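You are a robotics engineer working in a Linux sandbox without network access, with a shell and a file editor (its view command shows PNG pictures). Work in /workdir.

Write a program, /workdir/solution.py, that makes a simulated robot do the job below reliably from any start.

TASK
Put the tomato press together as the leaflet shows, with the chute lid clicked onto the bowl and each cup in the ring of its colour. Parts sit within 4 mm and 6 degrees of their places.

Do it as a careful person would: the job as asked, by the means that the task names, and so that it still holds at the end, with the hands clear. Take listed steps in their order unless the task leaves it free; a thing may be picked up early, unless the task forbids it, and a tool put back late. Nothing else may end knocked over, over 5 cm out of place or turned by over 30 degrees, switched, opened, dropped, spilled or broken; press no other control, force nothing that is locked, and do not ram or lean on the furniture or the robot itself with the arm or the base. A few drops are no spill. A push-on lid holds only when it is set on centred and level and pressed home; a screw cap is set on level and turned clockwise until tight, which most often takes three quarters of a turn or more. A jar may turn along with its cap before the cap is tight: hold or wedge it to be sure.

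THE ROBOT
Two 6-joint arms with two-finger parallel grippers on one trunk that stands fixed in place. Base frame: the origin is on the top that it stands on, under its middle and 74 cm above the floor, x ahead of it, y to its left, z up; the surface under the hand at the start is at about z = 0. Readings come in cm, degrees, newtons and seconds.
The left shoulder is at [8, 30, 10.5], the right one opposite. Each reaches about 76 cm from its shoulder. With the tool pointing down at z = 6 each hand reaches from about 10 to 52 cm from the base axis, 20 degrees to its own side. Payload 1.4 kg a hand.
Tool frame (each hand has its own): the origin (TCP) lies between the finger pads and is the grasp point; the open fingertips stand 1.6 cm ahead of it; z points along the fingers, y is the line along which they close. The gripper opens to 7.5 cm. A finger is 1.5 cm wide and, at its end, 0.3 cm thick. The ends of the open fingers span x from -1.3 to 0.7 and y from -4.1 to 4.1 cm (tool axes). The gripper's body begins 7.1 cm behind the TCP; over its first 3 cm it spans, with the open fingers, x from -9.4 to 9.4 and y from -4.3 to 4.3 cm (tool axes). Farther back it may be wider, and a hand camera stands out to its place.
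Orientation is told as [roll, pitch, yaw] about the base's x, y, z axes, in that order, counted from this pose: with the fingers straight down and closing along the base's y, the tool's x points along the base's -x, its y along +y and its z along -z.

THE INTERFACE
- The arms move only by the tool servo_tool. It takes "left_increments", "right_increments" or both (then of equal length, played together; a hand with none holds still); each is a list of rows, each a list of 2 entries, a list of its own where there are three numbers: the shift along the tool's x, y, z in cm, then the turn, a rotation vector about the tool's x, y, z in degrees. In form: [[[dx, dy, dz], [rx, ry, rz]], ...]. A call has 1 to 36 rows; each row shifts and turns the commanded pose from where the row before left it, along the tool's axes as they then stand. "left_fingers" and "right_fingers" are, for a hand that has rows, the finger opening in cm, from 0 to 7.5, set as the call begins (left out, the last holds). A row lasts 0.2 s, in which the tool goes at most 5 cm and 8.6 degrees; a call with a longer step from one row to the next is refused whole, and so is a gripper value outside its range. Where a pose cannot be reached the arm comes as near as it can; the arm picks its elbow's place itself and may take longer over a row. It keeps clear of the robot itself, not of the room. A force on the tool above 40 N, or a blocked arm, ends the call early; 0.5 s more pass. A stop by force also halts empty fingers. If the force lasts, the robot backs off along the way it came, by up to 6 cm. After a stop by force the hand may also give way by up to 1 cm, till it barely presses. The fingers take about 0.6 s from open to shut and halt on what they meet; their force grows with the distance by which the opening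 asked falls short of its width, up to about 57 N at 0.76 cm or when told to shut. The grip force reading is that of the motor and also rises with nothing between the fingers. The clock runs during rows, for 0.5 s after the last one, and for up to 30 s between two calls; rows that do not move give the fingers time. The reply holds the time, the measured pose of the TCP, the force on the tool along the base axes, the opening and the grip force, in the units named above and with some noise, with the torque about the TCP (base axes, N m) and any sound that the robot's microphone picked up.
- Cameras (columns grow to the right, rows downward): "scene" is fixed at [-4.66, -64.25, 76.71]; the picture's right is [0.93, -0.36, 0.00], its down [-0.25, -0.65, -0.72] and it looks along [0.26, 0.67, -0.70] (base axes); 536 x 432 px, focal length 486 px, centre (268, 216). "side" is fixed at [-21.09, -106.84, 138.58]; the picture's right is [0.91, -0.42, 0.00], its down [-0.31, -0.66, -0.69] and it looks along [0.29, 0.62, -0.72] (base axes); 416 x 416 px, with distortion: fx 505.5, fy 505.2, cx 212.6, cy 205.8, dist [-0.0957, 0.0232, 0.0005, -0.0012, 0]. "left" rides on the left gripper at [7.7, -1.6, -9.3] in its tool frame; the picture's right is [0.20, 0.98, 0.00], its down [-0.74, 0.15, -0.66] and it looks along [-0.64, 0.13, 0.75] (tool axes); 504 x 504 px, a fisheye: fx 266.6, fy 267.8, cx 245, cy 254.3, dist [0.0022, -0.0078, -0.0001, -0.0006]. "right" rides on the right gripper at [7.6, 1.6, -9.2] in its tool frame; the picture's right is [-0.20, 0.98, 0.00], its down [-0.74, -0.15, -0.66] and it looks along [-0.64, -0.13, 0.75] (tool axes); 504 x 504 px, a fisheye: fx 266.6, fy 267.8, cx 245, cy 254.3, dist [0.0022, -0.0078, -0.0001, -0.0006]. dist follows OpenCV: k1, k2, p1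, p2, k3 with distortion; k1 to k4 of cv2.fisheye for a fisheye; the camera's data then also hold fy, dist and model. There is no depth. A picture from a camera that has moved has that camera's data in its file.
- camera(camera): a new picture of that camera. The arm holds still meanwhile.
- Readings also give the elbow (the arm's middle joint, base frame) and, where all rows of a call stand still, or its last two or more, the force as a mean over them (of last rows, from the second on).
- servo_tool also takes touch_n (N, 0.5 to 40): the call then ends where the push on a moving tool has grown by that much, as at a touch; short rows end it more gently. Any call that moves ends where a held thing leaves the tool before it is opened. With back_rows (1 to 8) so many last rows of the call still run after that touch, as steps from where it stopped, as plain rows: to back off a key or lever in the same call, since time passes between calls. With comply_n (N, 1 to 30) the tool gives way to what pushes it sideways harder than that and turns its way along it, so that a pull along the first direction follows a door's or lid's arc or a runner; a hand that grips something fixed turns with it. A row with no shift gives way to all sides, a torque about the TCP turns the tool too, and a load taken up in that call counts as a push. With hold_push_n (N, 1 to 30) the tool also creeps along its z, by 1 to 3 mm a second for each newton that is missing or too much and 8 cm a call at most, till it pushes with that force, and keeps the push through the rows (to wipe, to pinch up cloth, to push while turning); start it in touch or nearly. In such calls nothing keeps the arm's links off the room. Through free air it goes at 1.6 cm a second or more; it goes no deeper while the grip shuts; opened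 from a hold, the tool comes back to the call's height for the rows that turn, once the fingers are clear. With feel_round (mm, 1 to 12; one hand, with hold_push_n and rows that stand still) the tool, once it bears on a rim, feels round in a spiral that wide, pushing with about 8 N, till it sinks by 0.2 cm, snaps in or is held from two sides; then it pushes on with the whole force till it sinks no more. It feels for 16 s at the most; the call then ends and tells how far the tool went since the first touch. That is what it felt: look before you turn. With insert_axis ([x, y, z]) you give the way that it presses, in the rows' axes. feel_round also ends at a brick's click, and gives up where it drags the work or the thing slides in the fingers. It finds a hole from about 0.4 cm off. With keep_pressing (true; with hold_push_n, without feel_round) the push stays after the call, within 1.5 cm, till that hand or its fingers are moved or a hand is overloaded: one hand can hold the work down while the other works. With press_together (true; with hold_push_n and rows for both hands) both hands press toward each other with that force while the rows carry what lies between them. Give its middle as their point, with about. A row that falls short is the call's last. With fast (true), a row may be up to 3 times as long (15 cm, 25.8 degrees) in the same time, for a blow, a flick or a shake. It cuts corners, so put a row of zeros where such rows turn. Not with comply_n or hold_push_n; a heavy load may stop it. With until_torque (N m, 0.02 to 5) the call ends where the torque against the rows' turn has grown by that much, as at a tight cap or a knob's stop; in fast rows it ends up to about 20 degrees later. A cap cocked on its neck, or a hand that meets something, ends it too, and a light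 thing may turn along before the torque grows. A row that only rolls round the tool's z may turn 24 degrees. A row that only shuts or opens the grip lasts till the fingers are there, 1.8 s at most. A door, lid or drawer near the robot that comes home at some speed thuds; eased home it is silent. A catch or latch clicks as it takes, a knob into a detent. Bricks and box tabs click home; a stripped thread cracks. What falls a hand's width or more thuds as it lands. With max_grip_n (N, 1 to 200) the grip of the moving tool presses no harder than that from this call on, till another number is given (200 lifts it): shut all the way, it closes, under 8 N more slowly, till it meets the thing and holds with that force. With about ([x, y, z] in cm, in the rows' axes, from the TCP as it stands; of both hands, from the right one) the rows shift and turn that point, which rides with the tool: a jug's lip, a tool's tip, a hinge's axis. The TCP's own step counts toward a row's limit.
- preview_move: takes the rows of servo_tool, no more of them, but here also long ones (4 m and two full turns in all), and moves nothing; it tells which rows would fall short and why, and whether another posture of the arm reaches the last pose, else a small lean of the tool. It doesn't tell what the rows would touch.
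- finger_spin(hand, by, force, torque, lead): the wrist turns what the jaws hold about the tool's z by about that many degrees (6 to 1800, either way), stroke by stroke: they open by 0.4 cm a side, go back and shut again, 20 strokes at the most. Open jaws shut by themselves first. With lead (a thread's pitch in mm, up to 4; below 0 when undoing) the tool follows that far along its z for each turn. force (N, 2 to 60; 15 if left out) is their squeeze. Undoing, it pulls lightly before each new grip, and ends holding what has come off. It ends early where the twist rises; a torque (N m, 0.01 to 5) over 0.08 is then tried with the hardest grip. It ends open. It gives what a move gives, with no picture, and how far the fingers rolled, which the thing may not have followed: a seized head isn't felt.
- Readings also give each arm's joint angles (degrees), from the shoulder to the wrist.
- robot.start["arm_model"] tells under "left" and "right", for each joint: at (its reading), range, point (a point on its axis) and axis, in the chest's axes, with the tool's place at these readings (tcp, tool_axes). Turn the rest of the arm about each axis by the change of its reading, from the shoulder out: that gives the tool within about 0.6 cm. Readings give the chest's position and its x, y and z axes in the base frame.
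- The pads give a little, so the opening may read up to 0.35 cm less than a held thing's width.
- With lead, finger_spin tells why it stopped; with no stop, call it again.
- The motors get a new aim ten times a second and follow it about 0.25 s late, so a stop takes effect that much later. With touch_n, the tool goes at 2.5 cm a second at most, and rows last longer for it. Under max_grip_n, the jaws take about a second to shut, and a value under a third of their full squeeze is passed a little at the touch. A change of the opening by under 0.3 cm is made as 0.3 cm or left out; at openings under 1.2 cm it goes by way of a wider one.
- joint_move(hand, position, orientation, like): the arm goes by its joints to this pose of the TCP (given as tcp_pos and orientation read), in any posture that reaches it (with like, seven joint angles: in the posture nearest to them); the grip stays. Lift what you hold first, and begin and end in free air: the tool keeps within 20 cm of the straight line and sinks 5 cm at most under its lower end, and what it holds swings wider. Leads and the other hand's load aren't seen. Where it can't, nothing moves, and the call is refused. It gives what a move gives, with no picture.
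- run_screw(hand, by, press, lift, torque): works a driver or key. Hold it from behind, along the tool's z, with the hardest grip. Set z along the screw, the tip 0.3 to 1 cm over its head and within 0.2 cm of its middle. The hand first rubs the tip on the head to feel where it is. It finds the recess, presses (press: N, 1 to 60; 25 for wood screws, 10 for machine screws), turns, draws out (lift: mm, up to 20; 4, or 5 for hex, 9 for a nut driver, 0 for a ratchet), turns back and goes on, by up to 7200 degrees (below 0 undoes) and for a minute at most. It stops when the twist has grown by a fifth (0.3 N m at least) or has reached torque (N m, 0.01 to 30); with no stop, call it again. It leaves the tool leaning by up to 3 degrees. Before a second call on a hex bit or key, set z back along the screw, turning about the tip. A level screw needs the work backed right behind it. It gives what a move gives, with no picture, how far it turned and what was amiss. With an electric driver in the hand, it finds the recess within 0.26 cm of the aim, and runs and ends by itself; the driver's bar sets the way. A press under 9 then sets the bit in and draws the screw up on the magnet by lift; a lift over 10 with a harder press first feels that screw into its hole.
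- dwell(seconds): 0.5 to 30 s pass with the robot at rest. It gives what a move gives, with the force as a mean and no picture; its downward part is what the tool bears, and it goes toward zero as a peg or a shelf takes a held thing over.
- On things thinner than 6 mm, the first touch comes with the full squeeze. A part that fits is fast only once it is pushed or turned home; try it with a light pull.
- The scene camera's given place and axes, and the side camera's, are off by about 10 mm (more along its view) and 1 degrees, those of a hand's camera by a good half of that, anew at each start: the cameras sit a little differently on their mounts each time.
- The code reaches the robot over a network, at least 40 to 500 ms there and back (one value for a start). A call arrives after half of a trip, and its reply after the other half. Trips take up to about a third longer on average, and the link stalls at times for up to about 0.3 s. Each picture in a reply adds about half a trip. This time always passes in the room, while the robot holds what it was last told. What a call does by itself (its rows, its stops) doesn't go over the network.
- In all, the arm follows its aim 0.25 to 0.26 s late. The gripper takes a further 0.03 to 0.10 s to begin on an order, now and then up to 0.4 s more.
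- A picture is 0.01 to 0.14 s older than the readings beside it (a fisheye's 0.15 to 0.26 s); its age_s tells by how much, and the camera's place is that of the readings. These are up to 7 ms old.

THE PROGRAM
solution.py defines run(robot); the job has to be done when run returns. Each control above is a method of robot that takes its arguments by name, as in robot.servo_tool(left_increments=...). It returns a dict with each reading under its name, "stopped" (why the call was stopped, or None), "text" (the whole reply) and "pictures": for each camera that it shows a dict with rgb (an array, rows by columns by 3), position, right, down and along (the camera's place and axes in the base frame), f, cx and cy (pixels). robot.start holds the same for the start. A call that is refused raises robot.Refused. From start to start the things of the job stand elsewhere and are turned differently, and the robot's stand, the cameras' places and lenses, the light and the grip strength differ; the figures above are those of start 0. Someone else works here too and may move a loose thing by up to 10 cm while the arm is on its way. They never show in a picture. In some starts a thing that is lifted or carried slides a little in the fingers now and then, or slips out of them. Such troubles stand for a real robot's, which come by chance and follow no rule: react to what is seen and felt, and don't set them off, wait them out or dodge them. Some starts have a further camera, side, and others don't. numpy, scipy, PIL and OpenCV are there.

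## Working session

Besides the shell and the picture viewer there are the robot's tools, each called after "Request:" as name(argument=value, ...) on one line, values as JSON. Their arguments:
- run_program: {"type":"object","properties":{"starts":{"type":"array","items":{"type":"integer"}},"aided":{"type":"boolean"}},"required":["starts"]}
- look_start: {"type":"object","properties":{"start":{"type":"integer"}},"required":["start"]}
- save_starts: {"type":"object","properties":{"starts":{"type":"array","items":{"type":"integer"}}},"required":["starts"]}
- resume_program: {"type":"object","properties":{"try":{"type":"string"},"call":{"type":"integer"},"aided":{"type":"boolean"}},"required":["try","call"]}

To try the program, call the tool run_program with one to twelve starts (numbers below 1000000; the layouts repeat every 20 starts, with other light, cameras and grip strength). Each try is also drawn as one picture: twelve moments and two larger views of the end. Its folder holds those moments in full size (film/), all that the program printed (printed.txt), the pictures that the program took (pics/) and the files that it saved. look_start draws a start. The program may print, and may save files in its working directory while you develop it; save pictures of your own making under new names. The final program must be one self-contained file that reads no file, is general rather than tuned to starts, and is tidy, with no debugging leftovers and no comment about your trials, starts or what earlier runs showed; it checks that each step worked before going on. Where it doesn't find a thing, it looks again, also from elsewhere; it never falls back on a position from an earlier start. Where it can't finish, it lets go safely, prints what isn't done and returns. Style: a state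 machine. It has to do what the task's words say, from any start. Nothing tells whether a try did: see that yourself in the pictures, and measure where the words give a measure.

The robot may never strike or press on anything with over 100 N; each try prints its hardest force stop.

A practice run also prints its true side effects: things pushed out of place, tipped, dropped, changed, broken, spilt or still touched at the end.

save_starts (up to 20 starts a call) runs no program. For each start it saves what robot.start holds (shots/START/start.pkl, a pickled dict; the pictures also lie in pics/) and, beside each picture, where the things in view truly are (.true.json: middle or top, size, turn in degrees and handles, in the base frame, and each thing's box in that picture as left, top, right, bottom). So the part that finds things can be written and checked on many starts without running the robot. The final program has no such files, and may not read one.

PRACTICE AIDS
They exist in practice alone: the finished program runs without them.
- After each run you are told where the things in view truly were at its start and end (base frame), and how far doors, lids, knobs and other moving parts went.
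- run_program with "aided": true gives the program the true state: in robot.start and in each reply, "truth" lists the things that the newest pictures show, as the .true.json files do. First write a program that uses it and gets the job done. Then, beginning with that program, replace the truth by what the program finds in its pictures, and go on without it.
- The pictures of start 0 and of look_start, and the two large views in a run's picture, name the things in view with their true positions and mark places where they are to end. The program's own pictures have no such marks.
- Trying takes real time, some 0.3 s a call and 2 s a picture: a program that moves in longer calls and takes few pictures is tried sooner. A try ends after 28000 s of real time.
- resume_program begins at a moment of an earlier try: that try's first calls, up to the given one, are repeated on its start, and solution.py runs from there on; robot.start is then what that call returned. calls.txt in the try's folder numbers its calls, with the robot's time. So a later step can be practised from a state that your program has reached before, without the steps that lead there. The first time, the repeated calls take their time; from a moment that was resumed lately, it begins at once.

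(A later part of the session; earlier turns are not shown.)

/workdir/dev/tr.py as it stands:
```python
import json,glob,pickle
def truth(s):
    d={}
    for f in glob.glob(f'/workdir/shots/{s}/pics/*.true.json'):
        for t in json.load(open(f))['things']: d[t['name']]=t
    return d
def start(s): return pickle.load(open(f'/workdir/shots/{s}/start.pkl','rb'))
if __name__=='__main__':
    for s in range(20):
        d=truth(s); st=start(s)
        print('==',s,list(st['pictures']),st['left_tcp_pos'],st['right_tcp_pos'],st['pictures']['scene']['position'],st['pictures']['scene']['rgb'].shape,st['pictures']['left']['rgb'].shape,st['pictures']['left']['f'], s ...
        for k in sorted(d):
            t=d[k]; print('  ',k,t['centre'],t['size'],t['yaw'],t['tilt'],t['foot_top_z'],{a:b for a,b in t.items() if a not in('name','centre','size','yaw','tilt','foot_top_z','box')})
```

```bash
cd /workdir; python3 dev/tr.py | tail -n +165
```

```text
   chute lid [39.5, -14.7, 4.7] [11.8, 11.8, 8.5] -88.0 0 [0.4, 8.9] {}
   feed funnel [43.5, -33.2, 2.2] [10.8, 10.8, 3.6] -50.0 0 [0.4, 4.0] {}
   green drying tray [31.4, 38.7, 0.6] [31.0, 30.0, 1.2] -88.0 0 [0.0, 1.2] {}
   green skin cup [24.1, -12.7, 3.9] [6.9, 6.7, 7.0] -88.0 0 [0.4, 7.4] {}
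   press auger [28.4, -34.7, 4.1] [5.8, 5.8, 7.4] 31.0 0 [0.4, 7.8] {}
   press bowl [37.3, 46.1, 3.5] [11.0, 15.3, 6.2] -88.0 0 [0.4, 6.6] {}
   press leaflet [60.6, 4.1, 13.3] [42.0, 19.3, 26.5] -86.0 0 [0.0, 26.5] {}
   red sauce cup [24.5, -22.7, 3.9] [6.9, 6.7, 7.0] -88.0 0 [0.4, 7.4] {}
   shaft seal [27.8, 28.1, 1.0] [4.4, 4.4, 1.2] -178.0 0 [0.4, 1.6] {}
   sieve basket [22.3, 47.2, 4.2] [8.9, 8.9, 7.6] -88.0 0 [0.4, 8.0] {}
   tomato press base [31.8, 8.9, 7.5] [21.0, 22.0, 15.0] -88.0 0 [0.0, 15.0] {}
   tomato pusher [20.3, 36.7, 4.4] [5.1, 5.1, 7.9] 81.0 0 [0.4, 8.3] {}
   white drying tray [33.0, -22.3, 0.6] [31.0, 30.0, 1.2] -88.0 0 [0.0, 1.2] {}
   wiper cage [38.7, 30.5, 3.6] [10.1, 10.1, 6.4] -88.0 0 [0.4, 6.8] {}
== 12 ['scene', 'right', 'left', 'side'] [39.82, 29.42, 11.42] [39.81, -29.5, 12.16] [-7.86  2.56 62.77] (432, 536, 3) (504, 504, 3) 266.6 [-0.01, 0.0, 10.5]
   chute lid [42.6, -7.3, 4.7] [11.8, 11.8, 8.5] 5.0 0 [0.4, 8.9] {}
   feed funnel [46.2, -23.6, 2.2] [10.8, 10.8, 3.6] -5.0 0 [0.4, 4.0] {}
   green drying tray [31.9, 48.3, 0.6] [31.0, 30.0, 1.2] -86.0 0 [0.0, 1.2] {}
   green skin cup [29.2, -3.6, 3.9] [6.9, 6.7, 7.0] -137.0 0 [0.4, 7.4] {}
   press auger [29.5, -24.5, 4.1] [5.8, 5.8, 7.4] -82.0 0 [0.4, 7.8] {}
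   press bowl [37.6, 55.9, 3.5] [11.0, 15.3, 6.2] -86.0 0 [0.4, 6.6] {}
   press leaflet [60.4, 20.6, 13.3] [42.0, 19.3, 26.5] -86.0 0 [0.0, 26.5] {}
   red sauce cup [31.8, -15.5, 3.9] [6.9, 6.7, 7.0] -77.0 0 [0.4, 7.4] {}
   shaft seal [23.9, 40.0, 1.0] [4.4, 4.4, 1.2] 170.0 0 [0.4, 1.6] {}
   sieve basket [22.6, 56.5, 4.2] [8.9, 8.9, 7.6] -86.0 0 [0.4, 8.0] {}
   tomato press base [27.0, 18.9, 7.5] [21.0, 22.0, 15.0] -87.0 0 [0.0, 15.0] {}
   tomato pusher [21.1, 47.5, 4.4] [5.1, 5.1, 7.9] -78.0 0 [0.4, 8.3] {}
   white drying tray [36.6, -13.4, 0.6] [31.0, 30.0, 1.2] -82.0 0 [0.0, 1.2] {}
   wiper cage [35.4, 40.8, 3.6] [10.1, 10.1, 6.4] -23.0 0 [0.4, 6.8] {}
== 13 ['scene', 'right', 'left', 'side'] [39.78, 29.41, 11.49] [39.74, -29.55, 12.21] [-33.33 -43.62  76.25] (432, 536, 3) (504, 504, 3) 266.6 [0.01, -0.0, 10.51]
   chute lid [39.7, -13.4, 4.7] [11.8, 11.8, 8.5] -81.0 0 [0.4, 8.9] {}
   feed funnel [38.6, -28.3, 2.2] [10.8, 10.8, 3.6] -65.0 0 [0.4, 4.0] {}
   green drying tray [30.7, 40.8, 0.6] [31.0, 30.0, 1.2] -87.0 0 [0.0, 1.2] {}
   green skin cup [24.1, -13.2, 3.9] [6.9, 6.7, 7.0] -81.0 0 [0.4, 7.4] {}
   press auger [25.1, -35.5, 4.1] [5.8, 5.8, 7.4] -171.0 0 [0.4, 7.8] {}
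   press bowl [36.4, 48.3, 3.5] [11.0, 15.3, 6.2] -87.0 0 [0.4, 6.6] {}
   press leaflet [60.1, 15.8, 13.3] [42.0, 19.3, 26.5] -90.0 0 [0.0, 26.5] {}
   red sauce cup [25.7, -23.1, 3.9] [6.9, 6.7, 7.0] -81.0 0 [0.4, 7.4] {}
   shaft seal [22.4, 30.3, 1.0] [4.4, 4.4, 1.2] -87.0 0 [0.4, 1.6] {}
   sieve basket [21.0, 52.0, 4.2] [8.9, 8.9, 7.6] -2.0 0 [0.4, 8.0] {}
   tomato press base [32.0, 8.5, 7.5] [21.0, 22.0, 15.0] -87.0 0 [0.0, 15.0] {}
   tomato pusher [20.3, 37.6, 4.4] [5.1, 5.1, 7.9] 137.0 0 [0.4, 8.3] {}
   white drying tray [34.1, -21.8, 0.6] [31.0, 30.0, 1.2] -81.0 0 [0.0, 1.2] {}
   wiper cage [33.2, 30.8, 3.6] [10.1, 10.1, 6.4] -123.0 0 [0.4, 6.8] {}
== 14 ['scene', 'right', 'left', 'side'] [39.8, 29.48, 11.44] [18.63, -62.98, 11.7] [ 28.2  -97.68  76.58] (432, 536, 3) (504, 504, 3) 266.6 [0.01, 0.01, 10.5]
   chute lid [40.1, -44.5, 4.7] [11.8, 11.8, 8.5] -76.0 0 [0.4, 8.9] {}
   feed funnel [41.9, -57.5, 2.2] [10.8, 10.8, 3.6] -83.0 0 [0.4, 4.0] {}
   green drying tray [32.1, 9.1, 0.6] [31.0, 30.0, 1.2] -89.0 0 [0.0, 1.2] {}
   green skin cup [24.7, -45.6, 3.9] [6.9, 6.7, 7.0] -76.0 0 [0.4, 7.4] {}
   press auger [7.4, -59.5, 3.7] [5.8, 5.8, 7.4] 38.0 0 [0.0, 7.4] {}
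   press bowl [38.1, 16.4, 3.5] [11.0, 15.3, 6.2] -89.0 0 [0.4, 6.6] {}
   red sauce cup [30.1, -64.8, 3.9] [6.9, 6.7, 7.0] -64.0 0 [0.4, 7.4] {}
   shaft seal [28.6, 0.2, 1.0] [4.4, 4.4, 1.2] 30.0 0 [0.4, 1.6] {}
   sieve basket [23.1, 17.8, 4.2] [8.9, 8.9, 7.6] -89.0 0 [0.4, 8.0] {}
   tomato press base [33.9, -21.2, 7.5] [21.0, 22.0, 15.0] -87.0 0 [0.0, 15.0] {}
   tomato pusher [19.8, 7.6, 4.4] [5.1, 5.1, 7.9] 166.0 0 [0.4, 8.3] {}
   white drying tray [35.3, -53.3, 0.6] [31.0, 30.0, 1.2] -76.0 0 [0.0, 1.2] {}
   wiper cage [39.2, 0.8, 3.6] [10.1, 10.1, 6.4] -89.0 0 [0.4, 6.8] {}
== 15 ['scene', 'right', 'left', 'side'] [39.72, 29.43, 11.91] [39.78, -29.45, 12.57] [-8.35  3.   62.38] (432, 536, 3) (504, 504, 3) 266.6 [0.0, 0.01, 10.49]
   chute lid [42.5, -3.4, 4.7] [11.8, 11.8, 8.5] -82.0 0 [0.4, 8.9] {}
   feed funnel [40.0, -21.2, 2.2] [10.8, 10.8, 3.6] -92.0 0 [0.4, 4.0] {}
   green drying tray [31.5, 49.4, 0.6] [31.0, 30.0, 1.2] -86.0 0 [0.0, 1.2] {}
   green skin cup [25.7, -1.4, 3.9] [6.9, 6.7, 7.0] -141.0 0 [0.4, 7.4] {}
   press auger [28.7, -16.2, 4.1] [5.8, 5.8, 7.4] 75.0 0 [0.4, 7.8] {}
   press bowl [37.2, 57.0, 3.5] [11.0, 15.3, 6.2] -86.0 0 [0.4, 6.6] {}
   press leaflet [60.4, 20.5, 13.3] [42.0, 19.3, 26.5] -86.0 0 [0.0, 26.5] {}
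   red sauce cup [17.9, -15.3, 3.5] [6.9, 6.7, 7.0] 68.0 0 [0.0, 7.0] {}
   shaft seal [23.4, 36.0, 1.0] [4.4, 4.4, 1.2] -50.0 0 [0.4, 1.6] {}
   sieve basket [22.1, 57.6, 4.2] [8.9, 8.9, 7.6] -86.0 0 [0.4, 8.0] {}
   tomato press base [33.2, 18.8, 7.5] [21.0, 22.0, 15.0] -86.0 0 [0.0, 15.0] {}
   tomato pusher [24.6, 46.7, 4.4] [5.1, 5.1, 7.9] -84.0 0 [0.4, 8.3] {}
   white drying tray [36.8, -11.7, 0.6] [31.0, 30.0, 1.2] -82.0 0 [0.0, 1.2] {}
   wiper cage [41.2, 40.6, 3.6] [10.1, 10.1, 6.4] 173.0 0 [0.4, 6.8] {}
== 16 ['scene', 'right', 'left', 'side'] [39.85, 29.53, 11.1] [15.98, -54.32, 12.36] [  10.84 -121.71  108.63] (432, 536, 3) (504, 504, 3) 266.6 [-0.01, 0.01, 10.51]
   chute lid [47.5, -48.7, 4.7] [11.8, 11.8, 8.5] -85.0 0 [0.4, 8.9] {}
   feed funnel [45.0, -66.0, 2.2] [10.8, 10.8, 3.6] 86.0 0 [0.4, 4.0] {}
   green drying tray [36.9, 3.3, 0.6] [31.0, 30.0, 1.2] -86.0 0 [0.0, 1.2] {}
   green skin cup [35.3, -46.2, 3.9] [6.9, 6.7, 7.0] 172.0 0 [0.4, 7.4] {}
   press auger [33.2, -69.3, 4.1] [5.8, 5.8, 7.4] -10.0 0 [0.4, 7.8] {}
   press bowl [43.1, 13.3, 3.6] [11.0, 15.3, 6.2] -131.0 1 [0.3, 6.9] {}
   red sauce cup [12.5, -56.9, 3.5] [6.9, 6.7, 7.0] 176.0 0 [0.0, 7.0] {}
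   shaft seal [35.1, -8.8, 1.0] [4.4, 4.4, 1.2] 90.0 0 [0.4, 1.6] {}
   sieve basket [27.6, 11.5, 4.2] [8.9, 8.9, 7.6] -86.0 0 [0.4, 8.0] {}
   tomato press base [38.2, -26.2, 7.5] [21.0, 22.0, 15.0] -86.0 0 [0.0, 15.0] {}
   tomato pusher [27.9, -8.7, 4.4] [5.1, 5.1, 7.9] 48.0 0 [0.4, 8.3] {}
   white drying tray [41.4, -56.7, 0.6] [31.0, 30.0, 1.2] -85.0 0 [0.0, 1.2] {}
   wiper cage [44.4, -4.6, 3.6] [10.1, 10.1, 6.4] -86.0 0 [0.4, 6.8] {}
== 17 ['scene', 'right', 'left', 'side'] [39.79, 29.45, 11.46] [39.77, -29.47, 12.24] [47.81 65.16 96.6 ] (432, 536, 3) (504, 504, 3) 266.6 [0.01, -0.02, 10.5]
   chute lid [41.9, -7.8, 4.7] [11.8, 11.8, 8.5] -86.0 0 [0.4, 8.9] {}
   feed funnel [41.2, -24.2, 2.2] [10.8, 10.8, 3.6] -137.0 0 [0.4, 4.0] {}
   green drying tray [31.9, 43.3, 0.6] [31.0, 30.0, 1.2] -86.0 0 [0.0, 1.2] {}
   green skin cup [26.0, -4.6, 3.9] [6.9, 6.7, 7.0] 27.0 0 [0.4, 7.4] {}
   press auger [17.5, -20.9, 3.7] [5.8, 5.8, 7.4] -87.0 0 [0.0, 7.4] {}
   press bowl [37.9, 52.4, 3.5] [11.0, 15.3, 6.2] -84.0 0 [0.4, 6.6] {}
   press leaflet [60.6, 16.1, 13.3] [42.0, 19.3, 26.5] -87.0 0 [0.0, 26.5] {}
   red sauce cup [26.5, -22.7, 3.9] [6.9, 6.7, 7.0] 179.0 0 [0.4, 7.4] {}
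   shaft seal [28.6, 30.3, 1.0] [4.4, 4.4, 1.2] -107.0 0 [0.4, 1.6] {}
   sieve basket [20.8, 53.7, 4.2] [8.9, 8.9, 7.6] -26.0 0 [0.4, 8.0] {}
   tomato press base [35.4, 13.9, 7.5] [21.0, 22.0, 15.0] -89.0 0 [0.0, 15.0] {}
   tomato pusher [23.2, 41.2, 4.4] [5.1, 5.1, 7.9] -86.0 0 [0.4, 8.3] {}
   white drying tray [35.6, -15.6, 0.6] [31.0, 30.0, 1.2] -86.0 0 [0.0, 1.2] {}
   wiper cage [39.4, 35.4, 3.6] [10.1, 10.1, 6.4] -86.0 0 [0.4, 6.8] {}
== 18 ['scene', 'right', 'left', 'side'] [22.26, 61.56, 10.92] [39.73, -29.52, 12.22] [-11.06 -46.    83.72] (432, 536, 3) (504, 504, 3) 266.6 [-0.0, 0.01, 10.5]
   chute lid [41.6, -4.4, 4.7] [11.8, 11.8, 8.5] -85.0 0 [0.4, 8.9] {}
   feed funnel [40.9, -23.1, 2.2] [10.8, 10.8, 3.6] -162.0 0 [0.4, 4.0] {}
   green drying tray [30.7, 48.3, 0.6] [31.0, 30.0, 1.2] -88.0 0 [0.0, 1.2] {}
   green skin cup [26.9, -1.4, 3.9] [6.9, 6.7, 7.0] -104.0 0 [0.4, 7.4] {}
   press auger [8.7, -9.0, 3.7] [5.8, 5.8, 7.4] -107.0 0 [0.0, 7.4] {}
   press bowl [35.3, 55.8, 3.5] [11.0, 15.3, 6.2] -8.0 0 [0.4, 6.6] {}
   red sauce cup [27.0, -13.2, 3.9] [6.9, 6.7, 7.0] -85.0 0 [0.4, 7.4] {}
   shaft seal [22.2, 38.0, 1.0] [4.4, 4.4, 1.2] -88.0 0 [0.4, 1.6] {}
   sieve basket [21.6, 56.8, 4.2] [8.9, 8.9, 7.6] -88.0 0 [0.4, 8.0] {}
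   tomato press base [33.3, 18.6, 7.5] [21.0, 22.0, 15.0] -87.0 0 [0.0, 15.0] {}
   tomato pusher [21.9, 46.4, 4.4] [5.1, 5.1, 7.9] -88.0 0 [0.4, 8.3] {}
   white drying tray [35.5, -12.4, 0.6] [31.0, 30.0, 1.2] -85.0 0 [0.0, 1.2] {}
   wiper cage [32.8, 39.8, 3.6] [10.1, 10.1, 6.4] 101.0 0 [0.4, 6.8] {}
== 19 ['scene', 'right', 'left', 'side'] [39.71, 29.46, 11.46] [39.81, -29.48, 12.17] [51.97 56.81 95.99] (432, 536, 3) (504, 504, 3) 266.6 [0.0, -0.0, 10.49]
   chute lid [41.7, -16.0, 4.7] [11.8, 11.8, 8.5] -83.0 0 [0.4, 8.9] {}
   feed funnel [43.6, -31.1, 2.2] [10.8, 10.8, 3.6] -83.0 0 [0.4, 4.0] {}
   green drying tray [31.9, 38.3, 0.6] [31.0, 30.0, 1.2] -86.0 0 [0.0, 1.2] {}
   green skin cup [26.2, -15.4, 3.9] [6.9, 6.7, 7.0] -83.0 0 [0.4, 7.4] {}
   press auger [16.2, -27.7, 3.7] [5.8, 5.8, 7.4] -110.0 0 [0.0, 7.4] {}
   press bowl [37.6, 45.9, 3.5] [11.0, 15.3, 6.2] -86.0 0 [0.4, 6.6] {}
   press leaflet [59.3, 8.9, 13.3] [42.0, 19.3, 26.5] -90.0 0 [0.0, 26.5] {}
   red sauce cup [30.4, -30.6, 3.9] [6.9, 6.7, 7.0] 72.0 0 [0.4, 7.4] {}
   shaft seal [28.4, 25.3, 1.0] [4.4, 4.4, 1.2] -175.0 0 [0.4, 1.6] {}
   sieve basket [21.3, 49.1, 4.2] [8.9, 8.9, 7.6] -111.0 0 [0.4, 8.0] {}
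   tomato press base [33.2, 8.8, 7.5] [21.0, 22.0, 15.0] -86.0 0 [0.0, 15.0] {}
   tomato pusher [23.2, 36.2, 4.4] [5.1, 5.1, 7.9] -86.0 0 [0.4, 8.3] {}
   white drying tray [35.9, -24.2, 0.6] [31.0, 30.0, 1.2] -83.0 0 [0.0, 1.2] {}
   wiper cage [39.4, 30.4, 3.6] [10.1, 10.1, 6.4] -86.0 0 [0.4, 6.8] {}
```

View /workdir/out/scene0.png

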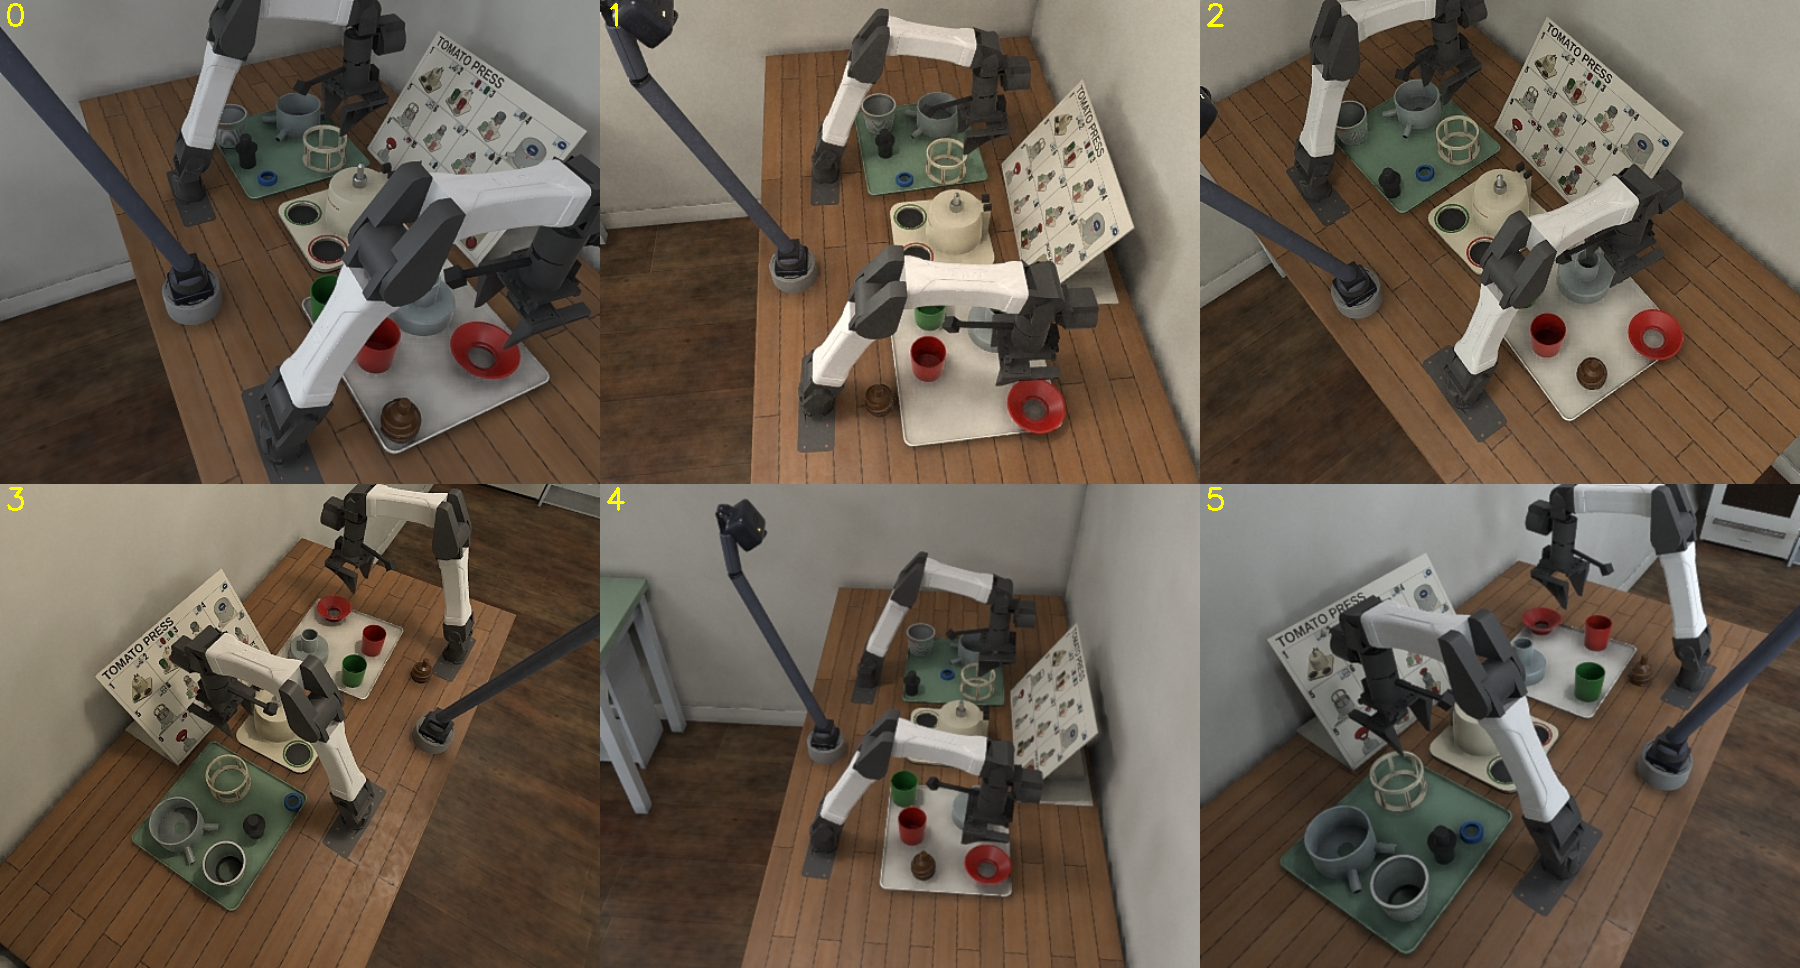

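View /workdir/out/scene1.png

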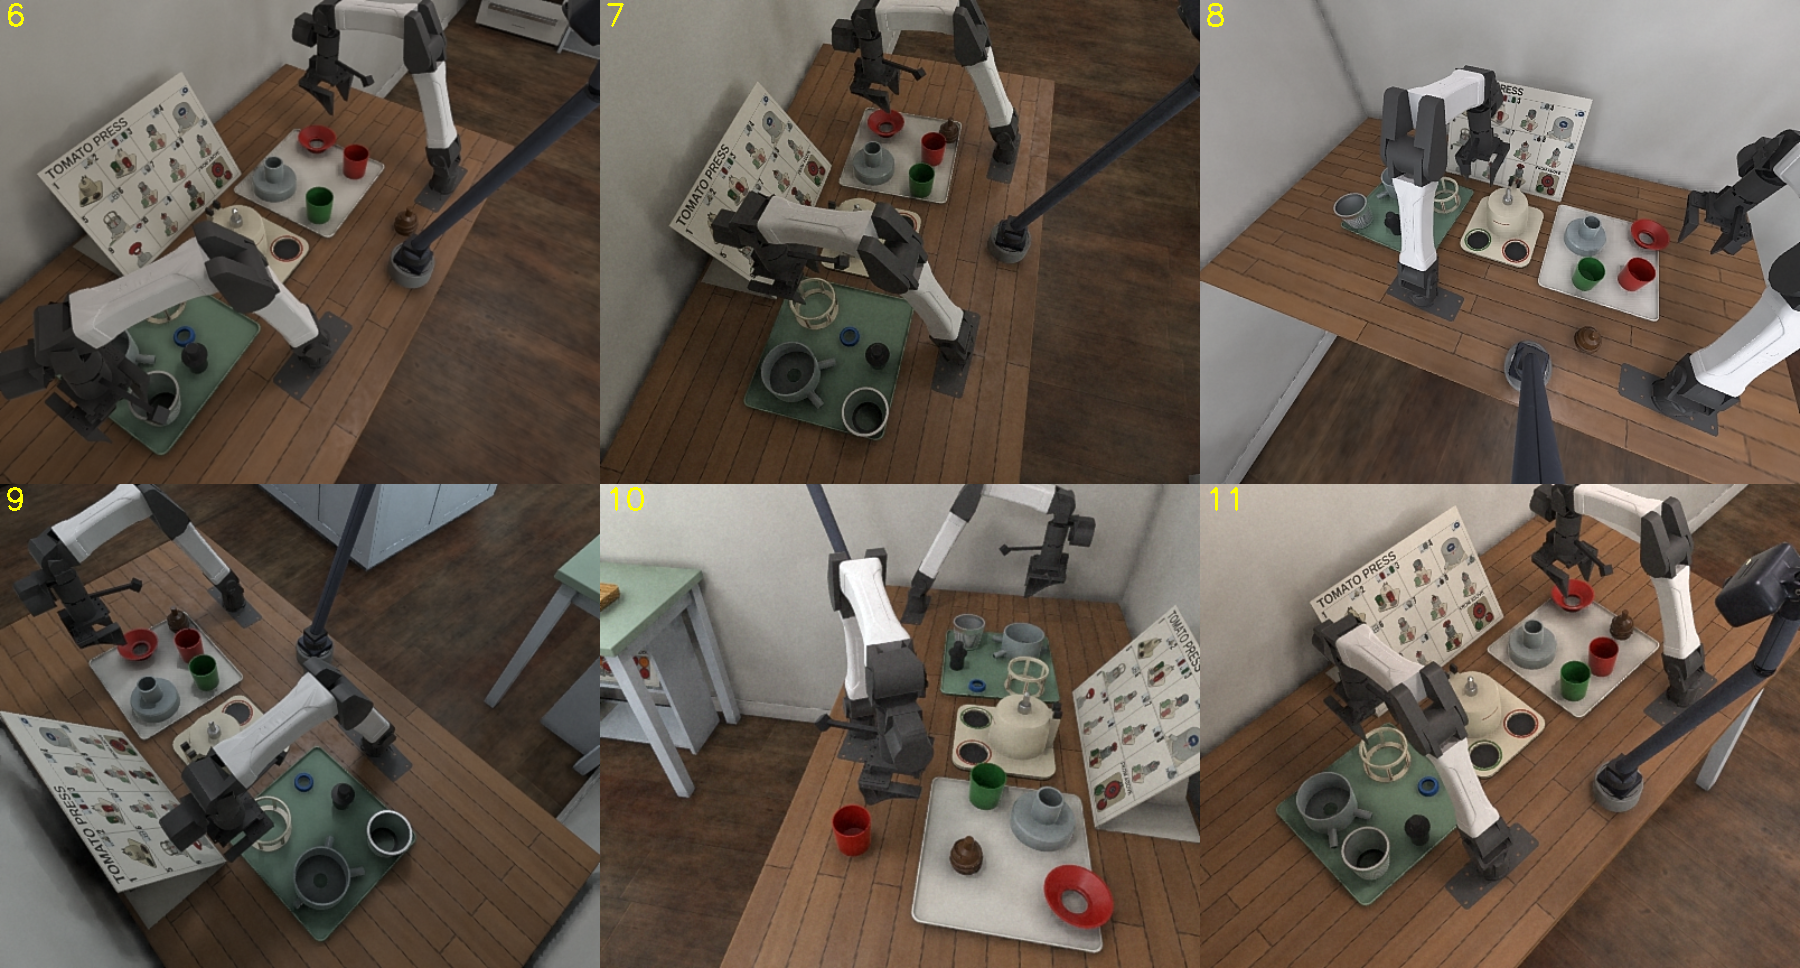

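View /workdir/out/scene2.png

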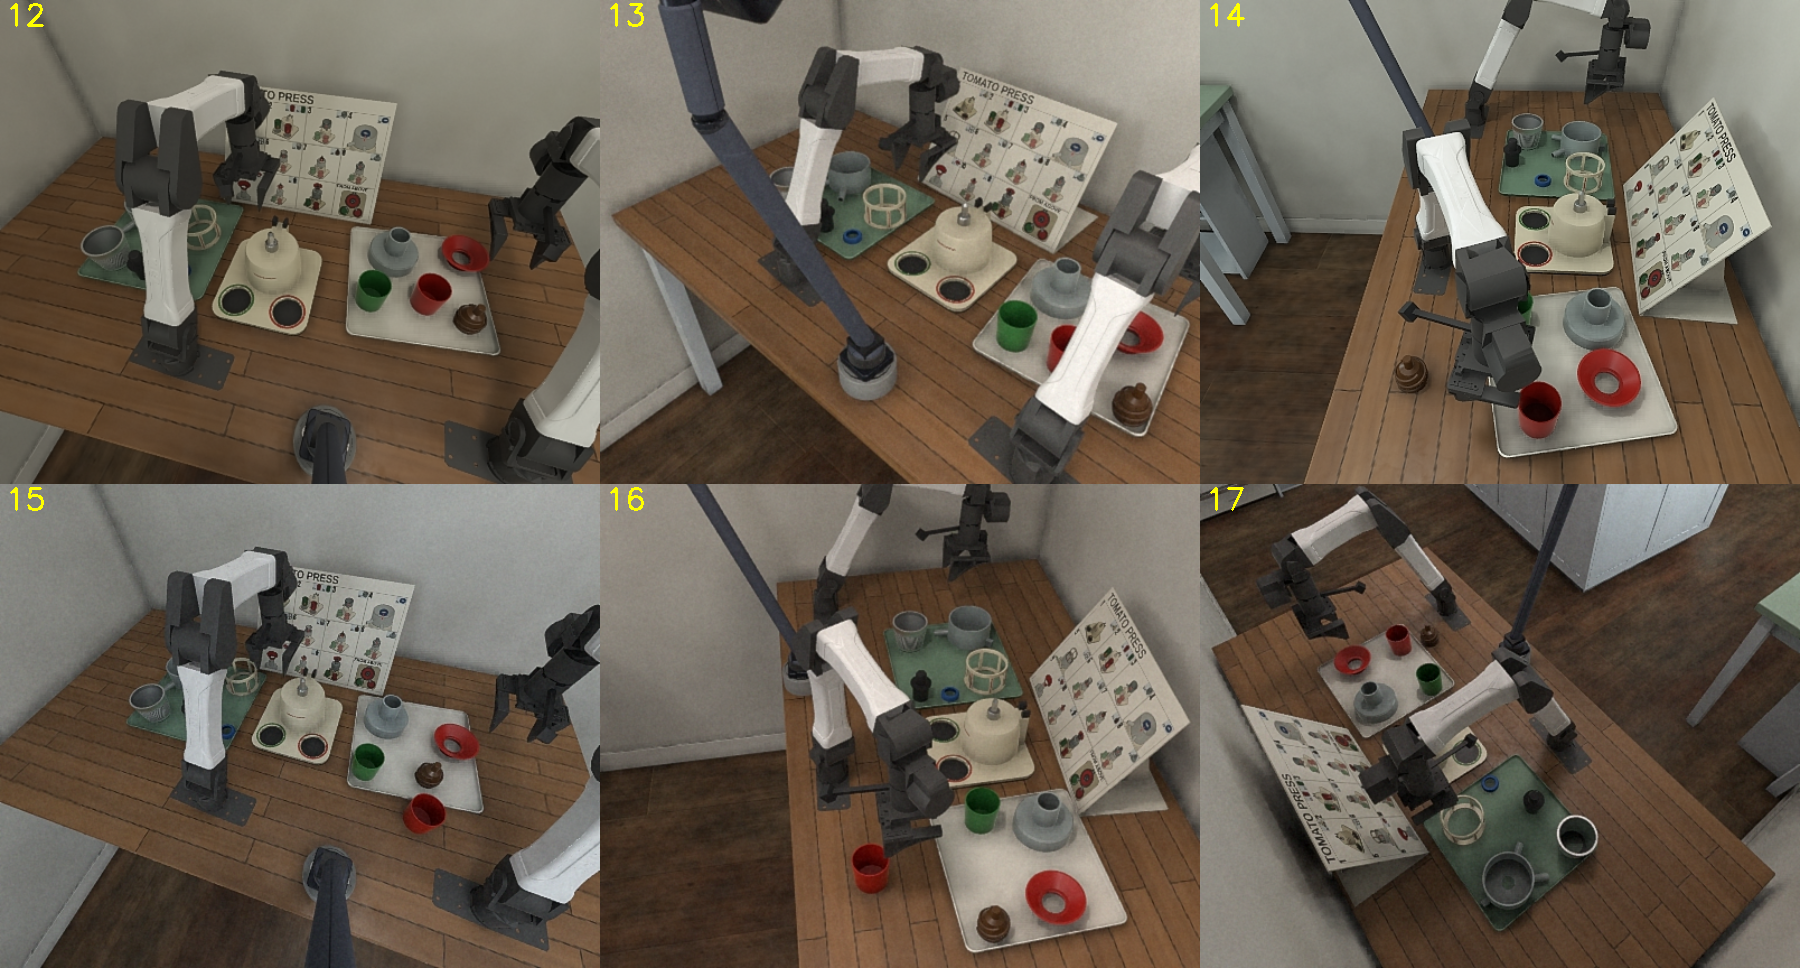

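Request:
look_start(start=12)

```text
t: 0.0
left_tcp_pos: [39.82, 29.42, 11.42]
left_orientation: [-0.7, 0.6, 0.4]
left_force: [-0.4, 0.7, -0.1]
left_ft_torque: [0.06, -0.02, 0.01]
left_gripper_width: 7.5
left_grasp_force: 0.1
left_joint angles: [0.5, 25.2, 0.0, 76.2, 79.1, 89.3, 0.9]
left_elbow: [19.19, 29.89, 34.41]
right_tcp_pos: [39.81, -29.5, 12.16]
right_orientation: [0.7, 1.2, -0.3]
right_force: [0.7, 0.3, -0.3]
right_ft_torque: [0.02, 0.01, 0.04]
right_gripper_width: 7.5
right_grasp_force: 0.0
right_joint angles: [0.4, 26.0, 0.0, 73.5, 81.7, 89.3, 0.7]
right_elbow: [19.62, -29.91, 34.19]
chest position: [-0.01, 0.0, 10.5]
chest axes: [[1.0, 0.0, 0.0], [0.0, 1.0, 0.0], [0.0, 0.0, 1.0]]
head pan, tilt: [17.4, 51.2]
pictures: runs/002_start12/pics/000_scene.png, runs/002_start12/pics/000_right.png, runs/002_start12/pics/000_left.png, runs/002_start12/pics/000_side.png
```

```bash
cd /workdir; cat > dev/kin0.py <<'E'
import sys; sys.path.insert(0,'/workdir/dev')
from tr import *
import numpy as np
from scipy.spatial.transform import Rotation as Ro
np.set_printoptions(precision=3,suppress=True,linewidth=150)
def fk(m,q):
    R=np.eye(3); t=np.zeros(3); pts=[]; axs=[]
    for i in range(7):
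        a=np.array(m['axis'][i]); p=np.array(m['point'][i])
        pts.append(R@p+t); axs.append(R@a)
        if np.linalg.norm(a)<.5: continue
        r=Ro.from_rotvec(a/np.linalg.norm(a)*np.radians(q[i]-m['at'][i])).as_matrix()
        t=t+R@(p-r@p); R=R@r
    return R@np.array(m['tcp'])+t, R@np.array(m['tool_axes']).T, np.array(pts), np.array(axs)
for s in (0,6,10):
  st=start(s)
  for h in ('left','right'):
    p,R,pts,axs=fk(st['arm_model'][h],[0,0,0,90,90,90,0])
    print(s,h,st[h+'_joint angles'],st[h+'_orientation'],p); 
    if s==0: print(R); print(np.hstack([pts,axs]))
    else: print(pts[3:].ravel())
E
python3 dev/kin0.py
```

```text
0 left [0.5, 25.3, 0.0, 76.1, 79.2, 89.3, 0.9] [-0.7, 0.6, 0.4] [28.098 29.996  8.373]
[[-1. -0. -0.]
 [-0.  1. -0.]
 [ 0. -0. -1.]]
[[ 6.    30.    -4.09   0.     0.    -1.   ]
 [ 8.    29.998 -0.     0.     1.     0.   ]
 [ 8.    29.998 -0.     0.     0.     0.   ]
 [ 7.998 30.001 26.402  0.     1.     0.   ]
 [32.498 29.999 32.399  0.     1.    -0.   ]
 [36.452 29.995 24.998  1.    -0.    -0.   ]
 [32.497 29.999 21.469  0.     0.     1.   ]]
0 right [0.5, 25.9, 0.0, 73.6, 81.8, 89.3, 0.8] [0.7, 1.3, -0.3] [ 28.094 -30.006   8.373]
[[-1.  0. -0.]
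 [-0.  1.  0.]
 [ 0.  0. -1.]]
[[  6.    -30.     -4.09    0.      0.      1.   ]
 [  8.    -29.997   0.      0.      1.      0.   ]
 [  8.    -29.997   0.      0.      0.      0.   ]
 [  7.994 -29.995  26.406   0.      1.      0.   ]
 [ 32.504 -30.     32.395   0.      1.      0.   ]
 [ 36.445 -30.003  24.999  -1.      0.      0.   ]
 [ 32.501 -30.     21.473  -0.      0.     -1.   ]]
6 left [-56.0, 23.5, 0.0, 79.3, 76.9, 90.6, -55.1] [0.6, 0.3, 0.9] [28.1   30.003  8.372]
[ 7.997 29.992 26.404 32.502 29.996 32.404 36.45  29.999 25.002 32.497 30.001 21.474]
6 right [0.4, 25.9, 0.0, 73.4, 81.7, 89.3, 0.8] [0.7, 1.1, -0.4] [ 28.102 -30.007   8.371]
[  7.998 -29.993  26.401  32.497 -29.996  32.404  36.444 -30.005  25.01   32.503 -29.998  21.472]
10 left [0.5, 25.2, 0.0, 75.4, 80.0, 89.5, 0.8] [-0.5, 0.7, 0.3] [28.103 29.997  8.369]
[ 7.998 29.998 26.397 32.501 29.992 32.404 36.448 29.997 24.999 32.499 29.994 21.473]
10 right [-59.2, 2.1, 0.0, 102.9, 74.9, 90.4, -58.5] [-0.3, 0.3, -0.7] [ 28.098 -30.004   8.371]
[  7.997 -29.999  26.407  32.501 -29.992  32.401  36.449 -29.994  25.     32.5   -29.997  21.471]
```

View /workdir/runs/002_start12/pics/000_scene.png

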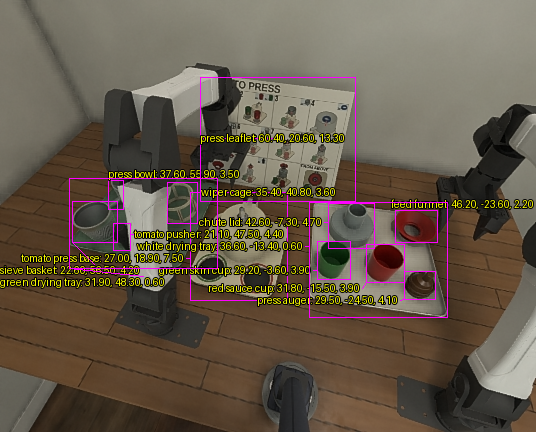

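```bash
cd /workdir; cat > dev/kin.py <<'E'
import numpy as np, math
from scipy.spatial.transform import Rotation as Ro
np.set_printoptions(precision=2,suppress=True,linewidth=170)
R0=np.diag([-1.,1,-1])
def rv(v): return Ro.from_rotvec(np.radians(np.asarray(v,float))).as_matrix()
def Rx(a): return rv([a,0,0])
def Ry(a): return rv([0,a,0])
def Rz(a): return rv([0,0,a])
def logR(R): return np.degrees(Ro.from_matrix(R).as_rotvec())
def rpy2R(o): return Rz(o[2])@Ry(o[1])@Rx(o[0])@R0
def R2rpy(R): return Ro.from_matrix(R@R0.T).as_euler('xyz',degrees=True)
def T(R=np.eye(3),p=(0,0,0)):
    M=np.eye(4); M[:3,:3]=R; M[:3,3]=p; return M
def inv(M): return T(M[:3,:3].T,-M[:3,:3].T@M[:3,3])
def unit(v): v=np.asarray(v,float); return v/np.linalg.norm(v)
SIDE={'left':1,'right':-1}
L1=26.4; L2=math.hypot(24.5,6); A2=math.degrees(math.atan2(6,24.5))
LO=np.array([-148,-88,2,-88,2,-118.]); HI=np.array([173,118,175,88,178,118.])
def fk(h,q,full=False):
    s=SIDE[h]
    M=T(Rz(-s*q[0]),[6,30*s,10.5]); F=[M]
    M=M@T(Ry(q[1]),[2,0,0]); F.append(M)
    M=M@T(Ry(q[2]-90),[0,0,L1]); F.append(M)
    M=M@T(Ry(q[3]-90),[24.5,0,6]); F.append(M)
    M=M@T(Rx(s*(q[4]-90)),[0,0,-7.4]); F.append(M)
    M=M@T(Rz(s*q[5])); F.append(M)
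    M=M@T(R0,[-4.4,0,-16.63])
    return (M,F) if full else M
def ik(h,M):
    """joint angles and margin (deg) to the nearest limit"""
    s=SIDE[h]; R=M[:3,:3]
    W=M[:3,3]-4.4*R[:,0]-16.63*R[:,2]-[6,30*s,10.5]
    a=math.degrees(math.atan2(W[1],W[0]))
    Q=Rz(-a)@R@R0
    ph,b,c=Ro.from_matrix(Q).as_euler('YXZ',degrees=True)
    r=math.hypot(W[0],W[1])-2+7.4*math.sin(math.radians(ph)); z=W[2]+7.4*math.cos(math.radians(ph))
    d=math.hypot(r,z); ce=(d*d-L1*L1-L2*L2)/(2*L1*L2)
    over=max(0,abs(ce)-1)
    e=math.degrees(math.acos(max(-1,min(1,ce))))
    q1=math.degrees(math.atan2(r,z)-math.atan2(L2*math.sin(math.radians(e)),L1+L2*math.cos(math.radians(e))))
    q2=e+A2
    q3=ph-q1-(q2-90)+90
    q=np.array([-s*a,q1,q2,q3,90+s*b,s*c])
    m=min((q-LO).min(),(HI-q).min(),e-15)-200*over
    return q,m
if __name__=='__main__':
    import sys; sys.path.insert(0,'/workdir/dev')
    from tr import *
    for s in (0,6,10):
        st=start(s)
        for h in SIDE:
            q=np.delete(st[h+'_joint angles'],2); M=fk(h,q)
            print(M[:3,3],st[h+'_tcp_pos'],R2rpy(M[:3,:3]),st[h+'_orientation'],ik(h,M)[0]-q)
    for pitch in (0,15,30,45,60,75,90):
        print('pitch',pitch)
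        for z in (0,5,10,15,20,25,30,35,40):
            ok=[x for x in range(5,90) if ik('left',T(Ry(-pitch)@R0,[x+6,30,z]))[1]>2]
            print('  ',z,(ok[0],ok[-1]) if ok else None,end='')
        print()
E
python3 dev/kin.py
cat > dev/rob.py <<'E'
import sys; sys.path.insert(0,'/workdir/dev')
from kin import *
import pickle
class Bot:
    def __init__(s,robot):
        s.r=robot; s.last=robot.start; s.cmd={h:s.pose(h) for h in SIDE}; s.n=0
    def pose(s,h,r=None):
        r=r or s.last
        return T(rpy2R(r[h+'_orientation']),r[h+'_tcp_pos'])
    def rows(s,A,B,step=3.,rot=6.):
        n=max(1,int(np.ceil(max(np.linalg.norm(B[:3,3]-A[:3,3])/step,np.linalg.norm(logR(A[:3,:3].T@B[:3,:3]))/rot))))
        w=logR(A[:3,:3].T@B[:3,:3]); out=[]; R=A[:3,:3]
        for i in range(n):
            out.append([(R.T@(B[:3,3]-A[:3,3])/n).tolist(),(w/n).tolist()]); R=R@rv(w/n)
        return out
    def move(s,h,B,step=3.,rot=6.,still=2,fingers=None,**k):
        rows=s.rows(s.cmd[h],B,step,rot)+[[[0,0,0],[0,0,0]]]*still
        if fingers is not None: k[h+'_fingers']=fingers
        for i in range(0,len(rows),36):
            s.last=s.r.servo_tool(**{h+'_increments':rows[i:i+36]},**k)
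            if s.last['stopped']: print('STOP',s.last['stopped']); break
        s.cmd[h]=B.copy() if not s.last['stopped'] else s.pose(h)
        P=s.pose(h)
        print(h,'t',s.last['t'],'goal',B[:3,3],R2rpy(B[:3,:3]),'err',P[:3,3]-B[:3,3],logR(P[:3,:3]@B[:3,:3].T),'F',s.last[h+'_force'],'q',s.last[h+'_joint angles'],list(s.last['pictures']))
        return s.last
    def snap(s,c,tag=''):
        r=s.r.camera(camera=c)
        d=dict(r); s.n+=1
        pickle.dump(d,open(f'snap{s.n:03d}_{c}{tag}.pkl','wb'))
        return r
CAM={'left':T(np.array([[.2,.98,0],[-.74,.15,-.66],[-.64,.13,.75]]).T,[7.7,-1.6,-9.3]),'right':T(np.array([[-.2,.98,0],[-.74,-.15,-.66],[-.64,-.13,.75]]).T,[7.6,1.6,-9.2])}
E
cat > dev/x1.py <<'E'
import sys; sys.path.insert(0,'/workdir/dev')
from rob import *
def run(robot):
    b=Bot(robot); h='left'
    import os; print(os.getcwd())
    b.move(h,T(Ry(-20)@R0,[40,32,22]))
    for i in range(3): b.move(h,b.cmd[h]); 
    print(b.last['text']); print(b.last.keys())
    r=b.snap(h); print(r['text'],r.keys())
    for z,x in ((27,57),(19,53),(12,49.5)):
        for y in ((36,26,16,7) if z!=19 else (7,16,26,36)):
            az=np.degrees(np.arctan2(y-30,x))
            M=T(Rz(az*.5)@Ry(-50)@R0,[x,y,z+4])
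            print(ik(h,M))
            b.move(h,M); b.snap(h)
E
cat > solution.py <<'E'
exec(open('/workdir/dev/x1.py').read())
E
```

```text
[39.83 29.43 11.43] [39.83, 29.43, 11.46] [-0.69  0.61  0.4 ] [-0.7, 0.6, 0.4] [-0. -0.  0. -0.  0. -0.]
[ 39.74 -29.44  12.2 ] [39.75, -29.45, 12.22] [ 0.68  1.31 -0.3 ] [0.7, 1.3, -0.3] [-0. -0.  0. -0.  0. -0.]
[22.63 61.43 11.13] [22.66, 61.42, 11.15] [0.59 0.32 0.9 ] [0.6, 0.3, 0.9] [ 0. -0.  0. -0.  0.  0.]
[ 39.86 -29.5   12.26] [39.83, -29.48, 12.24] [ 0.69  1.01 -0.4 ] [0.7, 1.1, -0.4] [0. 0. 0. 0. 0. 0.]
[39.77 29.5  11.8 ] [39.78, 29.48, 11.76] [-0.49  0.61  0.3 ] [-0.5, 0.7, 0.3] [ 0.  0. -0.  0.  0.  0.]
[ 15.95 -54.25  12.33] [15.97, -54.26, 12.34] [-0.29  0.29 -0.7 ] [-0.3, 0.3, -0.7] [-0. -0.  0.  0.  0.  0.]
pitch 0
   0 (5, 46)   5 (5, 44)   10 (5, 40)   15 (13, 32)   20 None   25 None   30 None   35 None   40 None
pitch 15
   0 (5, 53)   5 (5, 51)   10 (5, 49)   15 (8, 45)   20 (15, 39)   25 None   30 None   35 None   40 None
pitch 30
   0 (7, 59)   5 (5, 58)   10 (5, 56)   15 (6, 53)   20 (9, 49)   25 (15, 44)   30 (29, 30)   35 None   40 None
pitch 45
   0 (14, 66)   5 (12, 64)   10 (9, 63)   15 (9, 60)   20 (9, 57)   25 (9, 53)   30 (13, 48)   35 (20, 40)   40 None
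pitch 60
   0 (29, 71)   5 (19, 70)   10 (16, 69)   15 (13, 67)   20 (13, 64)   25 (13, 61)   30 (13, 57)   35 (13, 51)   40 (15, 44)
pitch 75
   0 (34, 75)   5 (33, 74)   10 (22, 74)   15 (20, 72)   20 (16, 71)   25 (15, 68)   30 (15, 65)   35 (15, 61)   40 (15, 55)
pitch 90
   0 (54, 76)   5 (47, 77)   10 (35, 76)   15 (29, 76)   20 (22, 75)   25 (19, 73)   30 (17, 71)   35 (17, 68)   40 (17, 64)
```

```bash
cd /workdir; cat > dev/x1.py <<'E'
import sys; sys.path.insert(0,'/workdir/dev')
from rob import *
def run(robot):
    b=Bot(robot); h='left'
    import os; print(os.getcwd())
    b.move(h,T(Ry(-25)@R0,[42,32,21]))
    for i in range(3): b.move(h,b.cmd[h]); 
    print(b.last['text']); print(b.last.keys())
    r=b.snap(h); print(r['text'],r.keys())
    for z,x,p in ((31,60,65),(24,57.5,52),(16,54,36)):
        for y in ((35,26,16,7) if z!=24 else (7,16,26,35)):
            az=np.degrees(np.arctan2(y-30,x))
            M=T(Rz(az*.5)@Ry(-p)@R0,[x,y,z])
            print(ik(h,M))
            b.move(h,M); b.snap(h)
E
```

```text
(no output)
```

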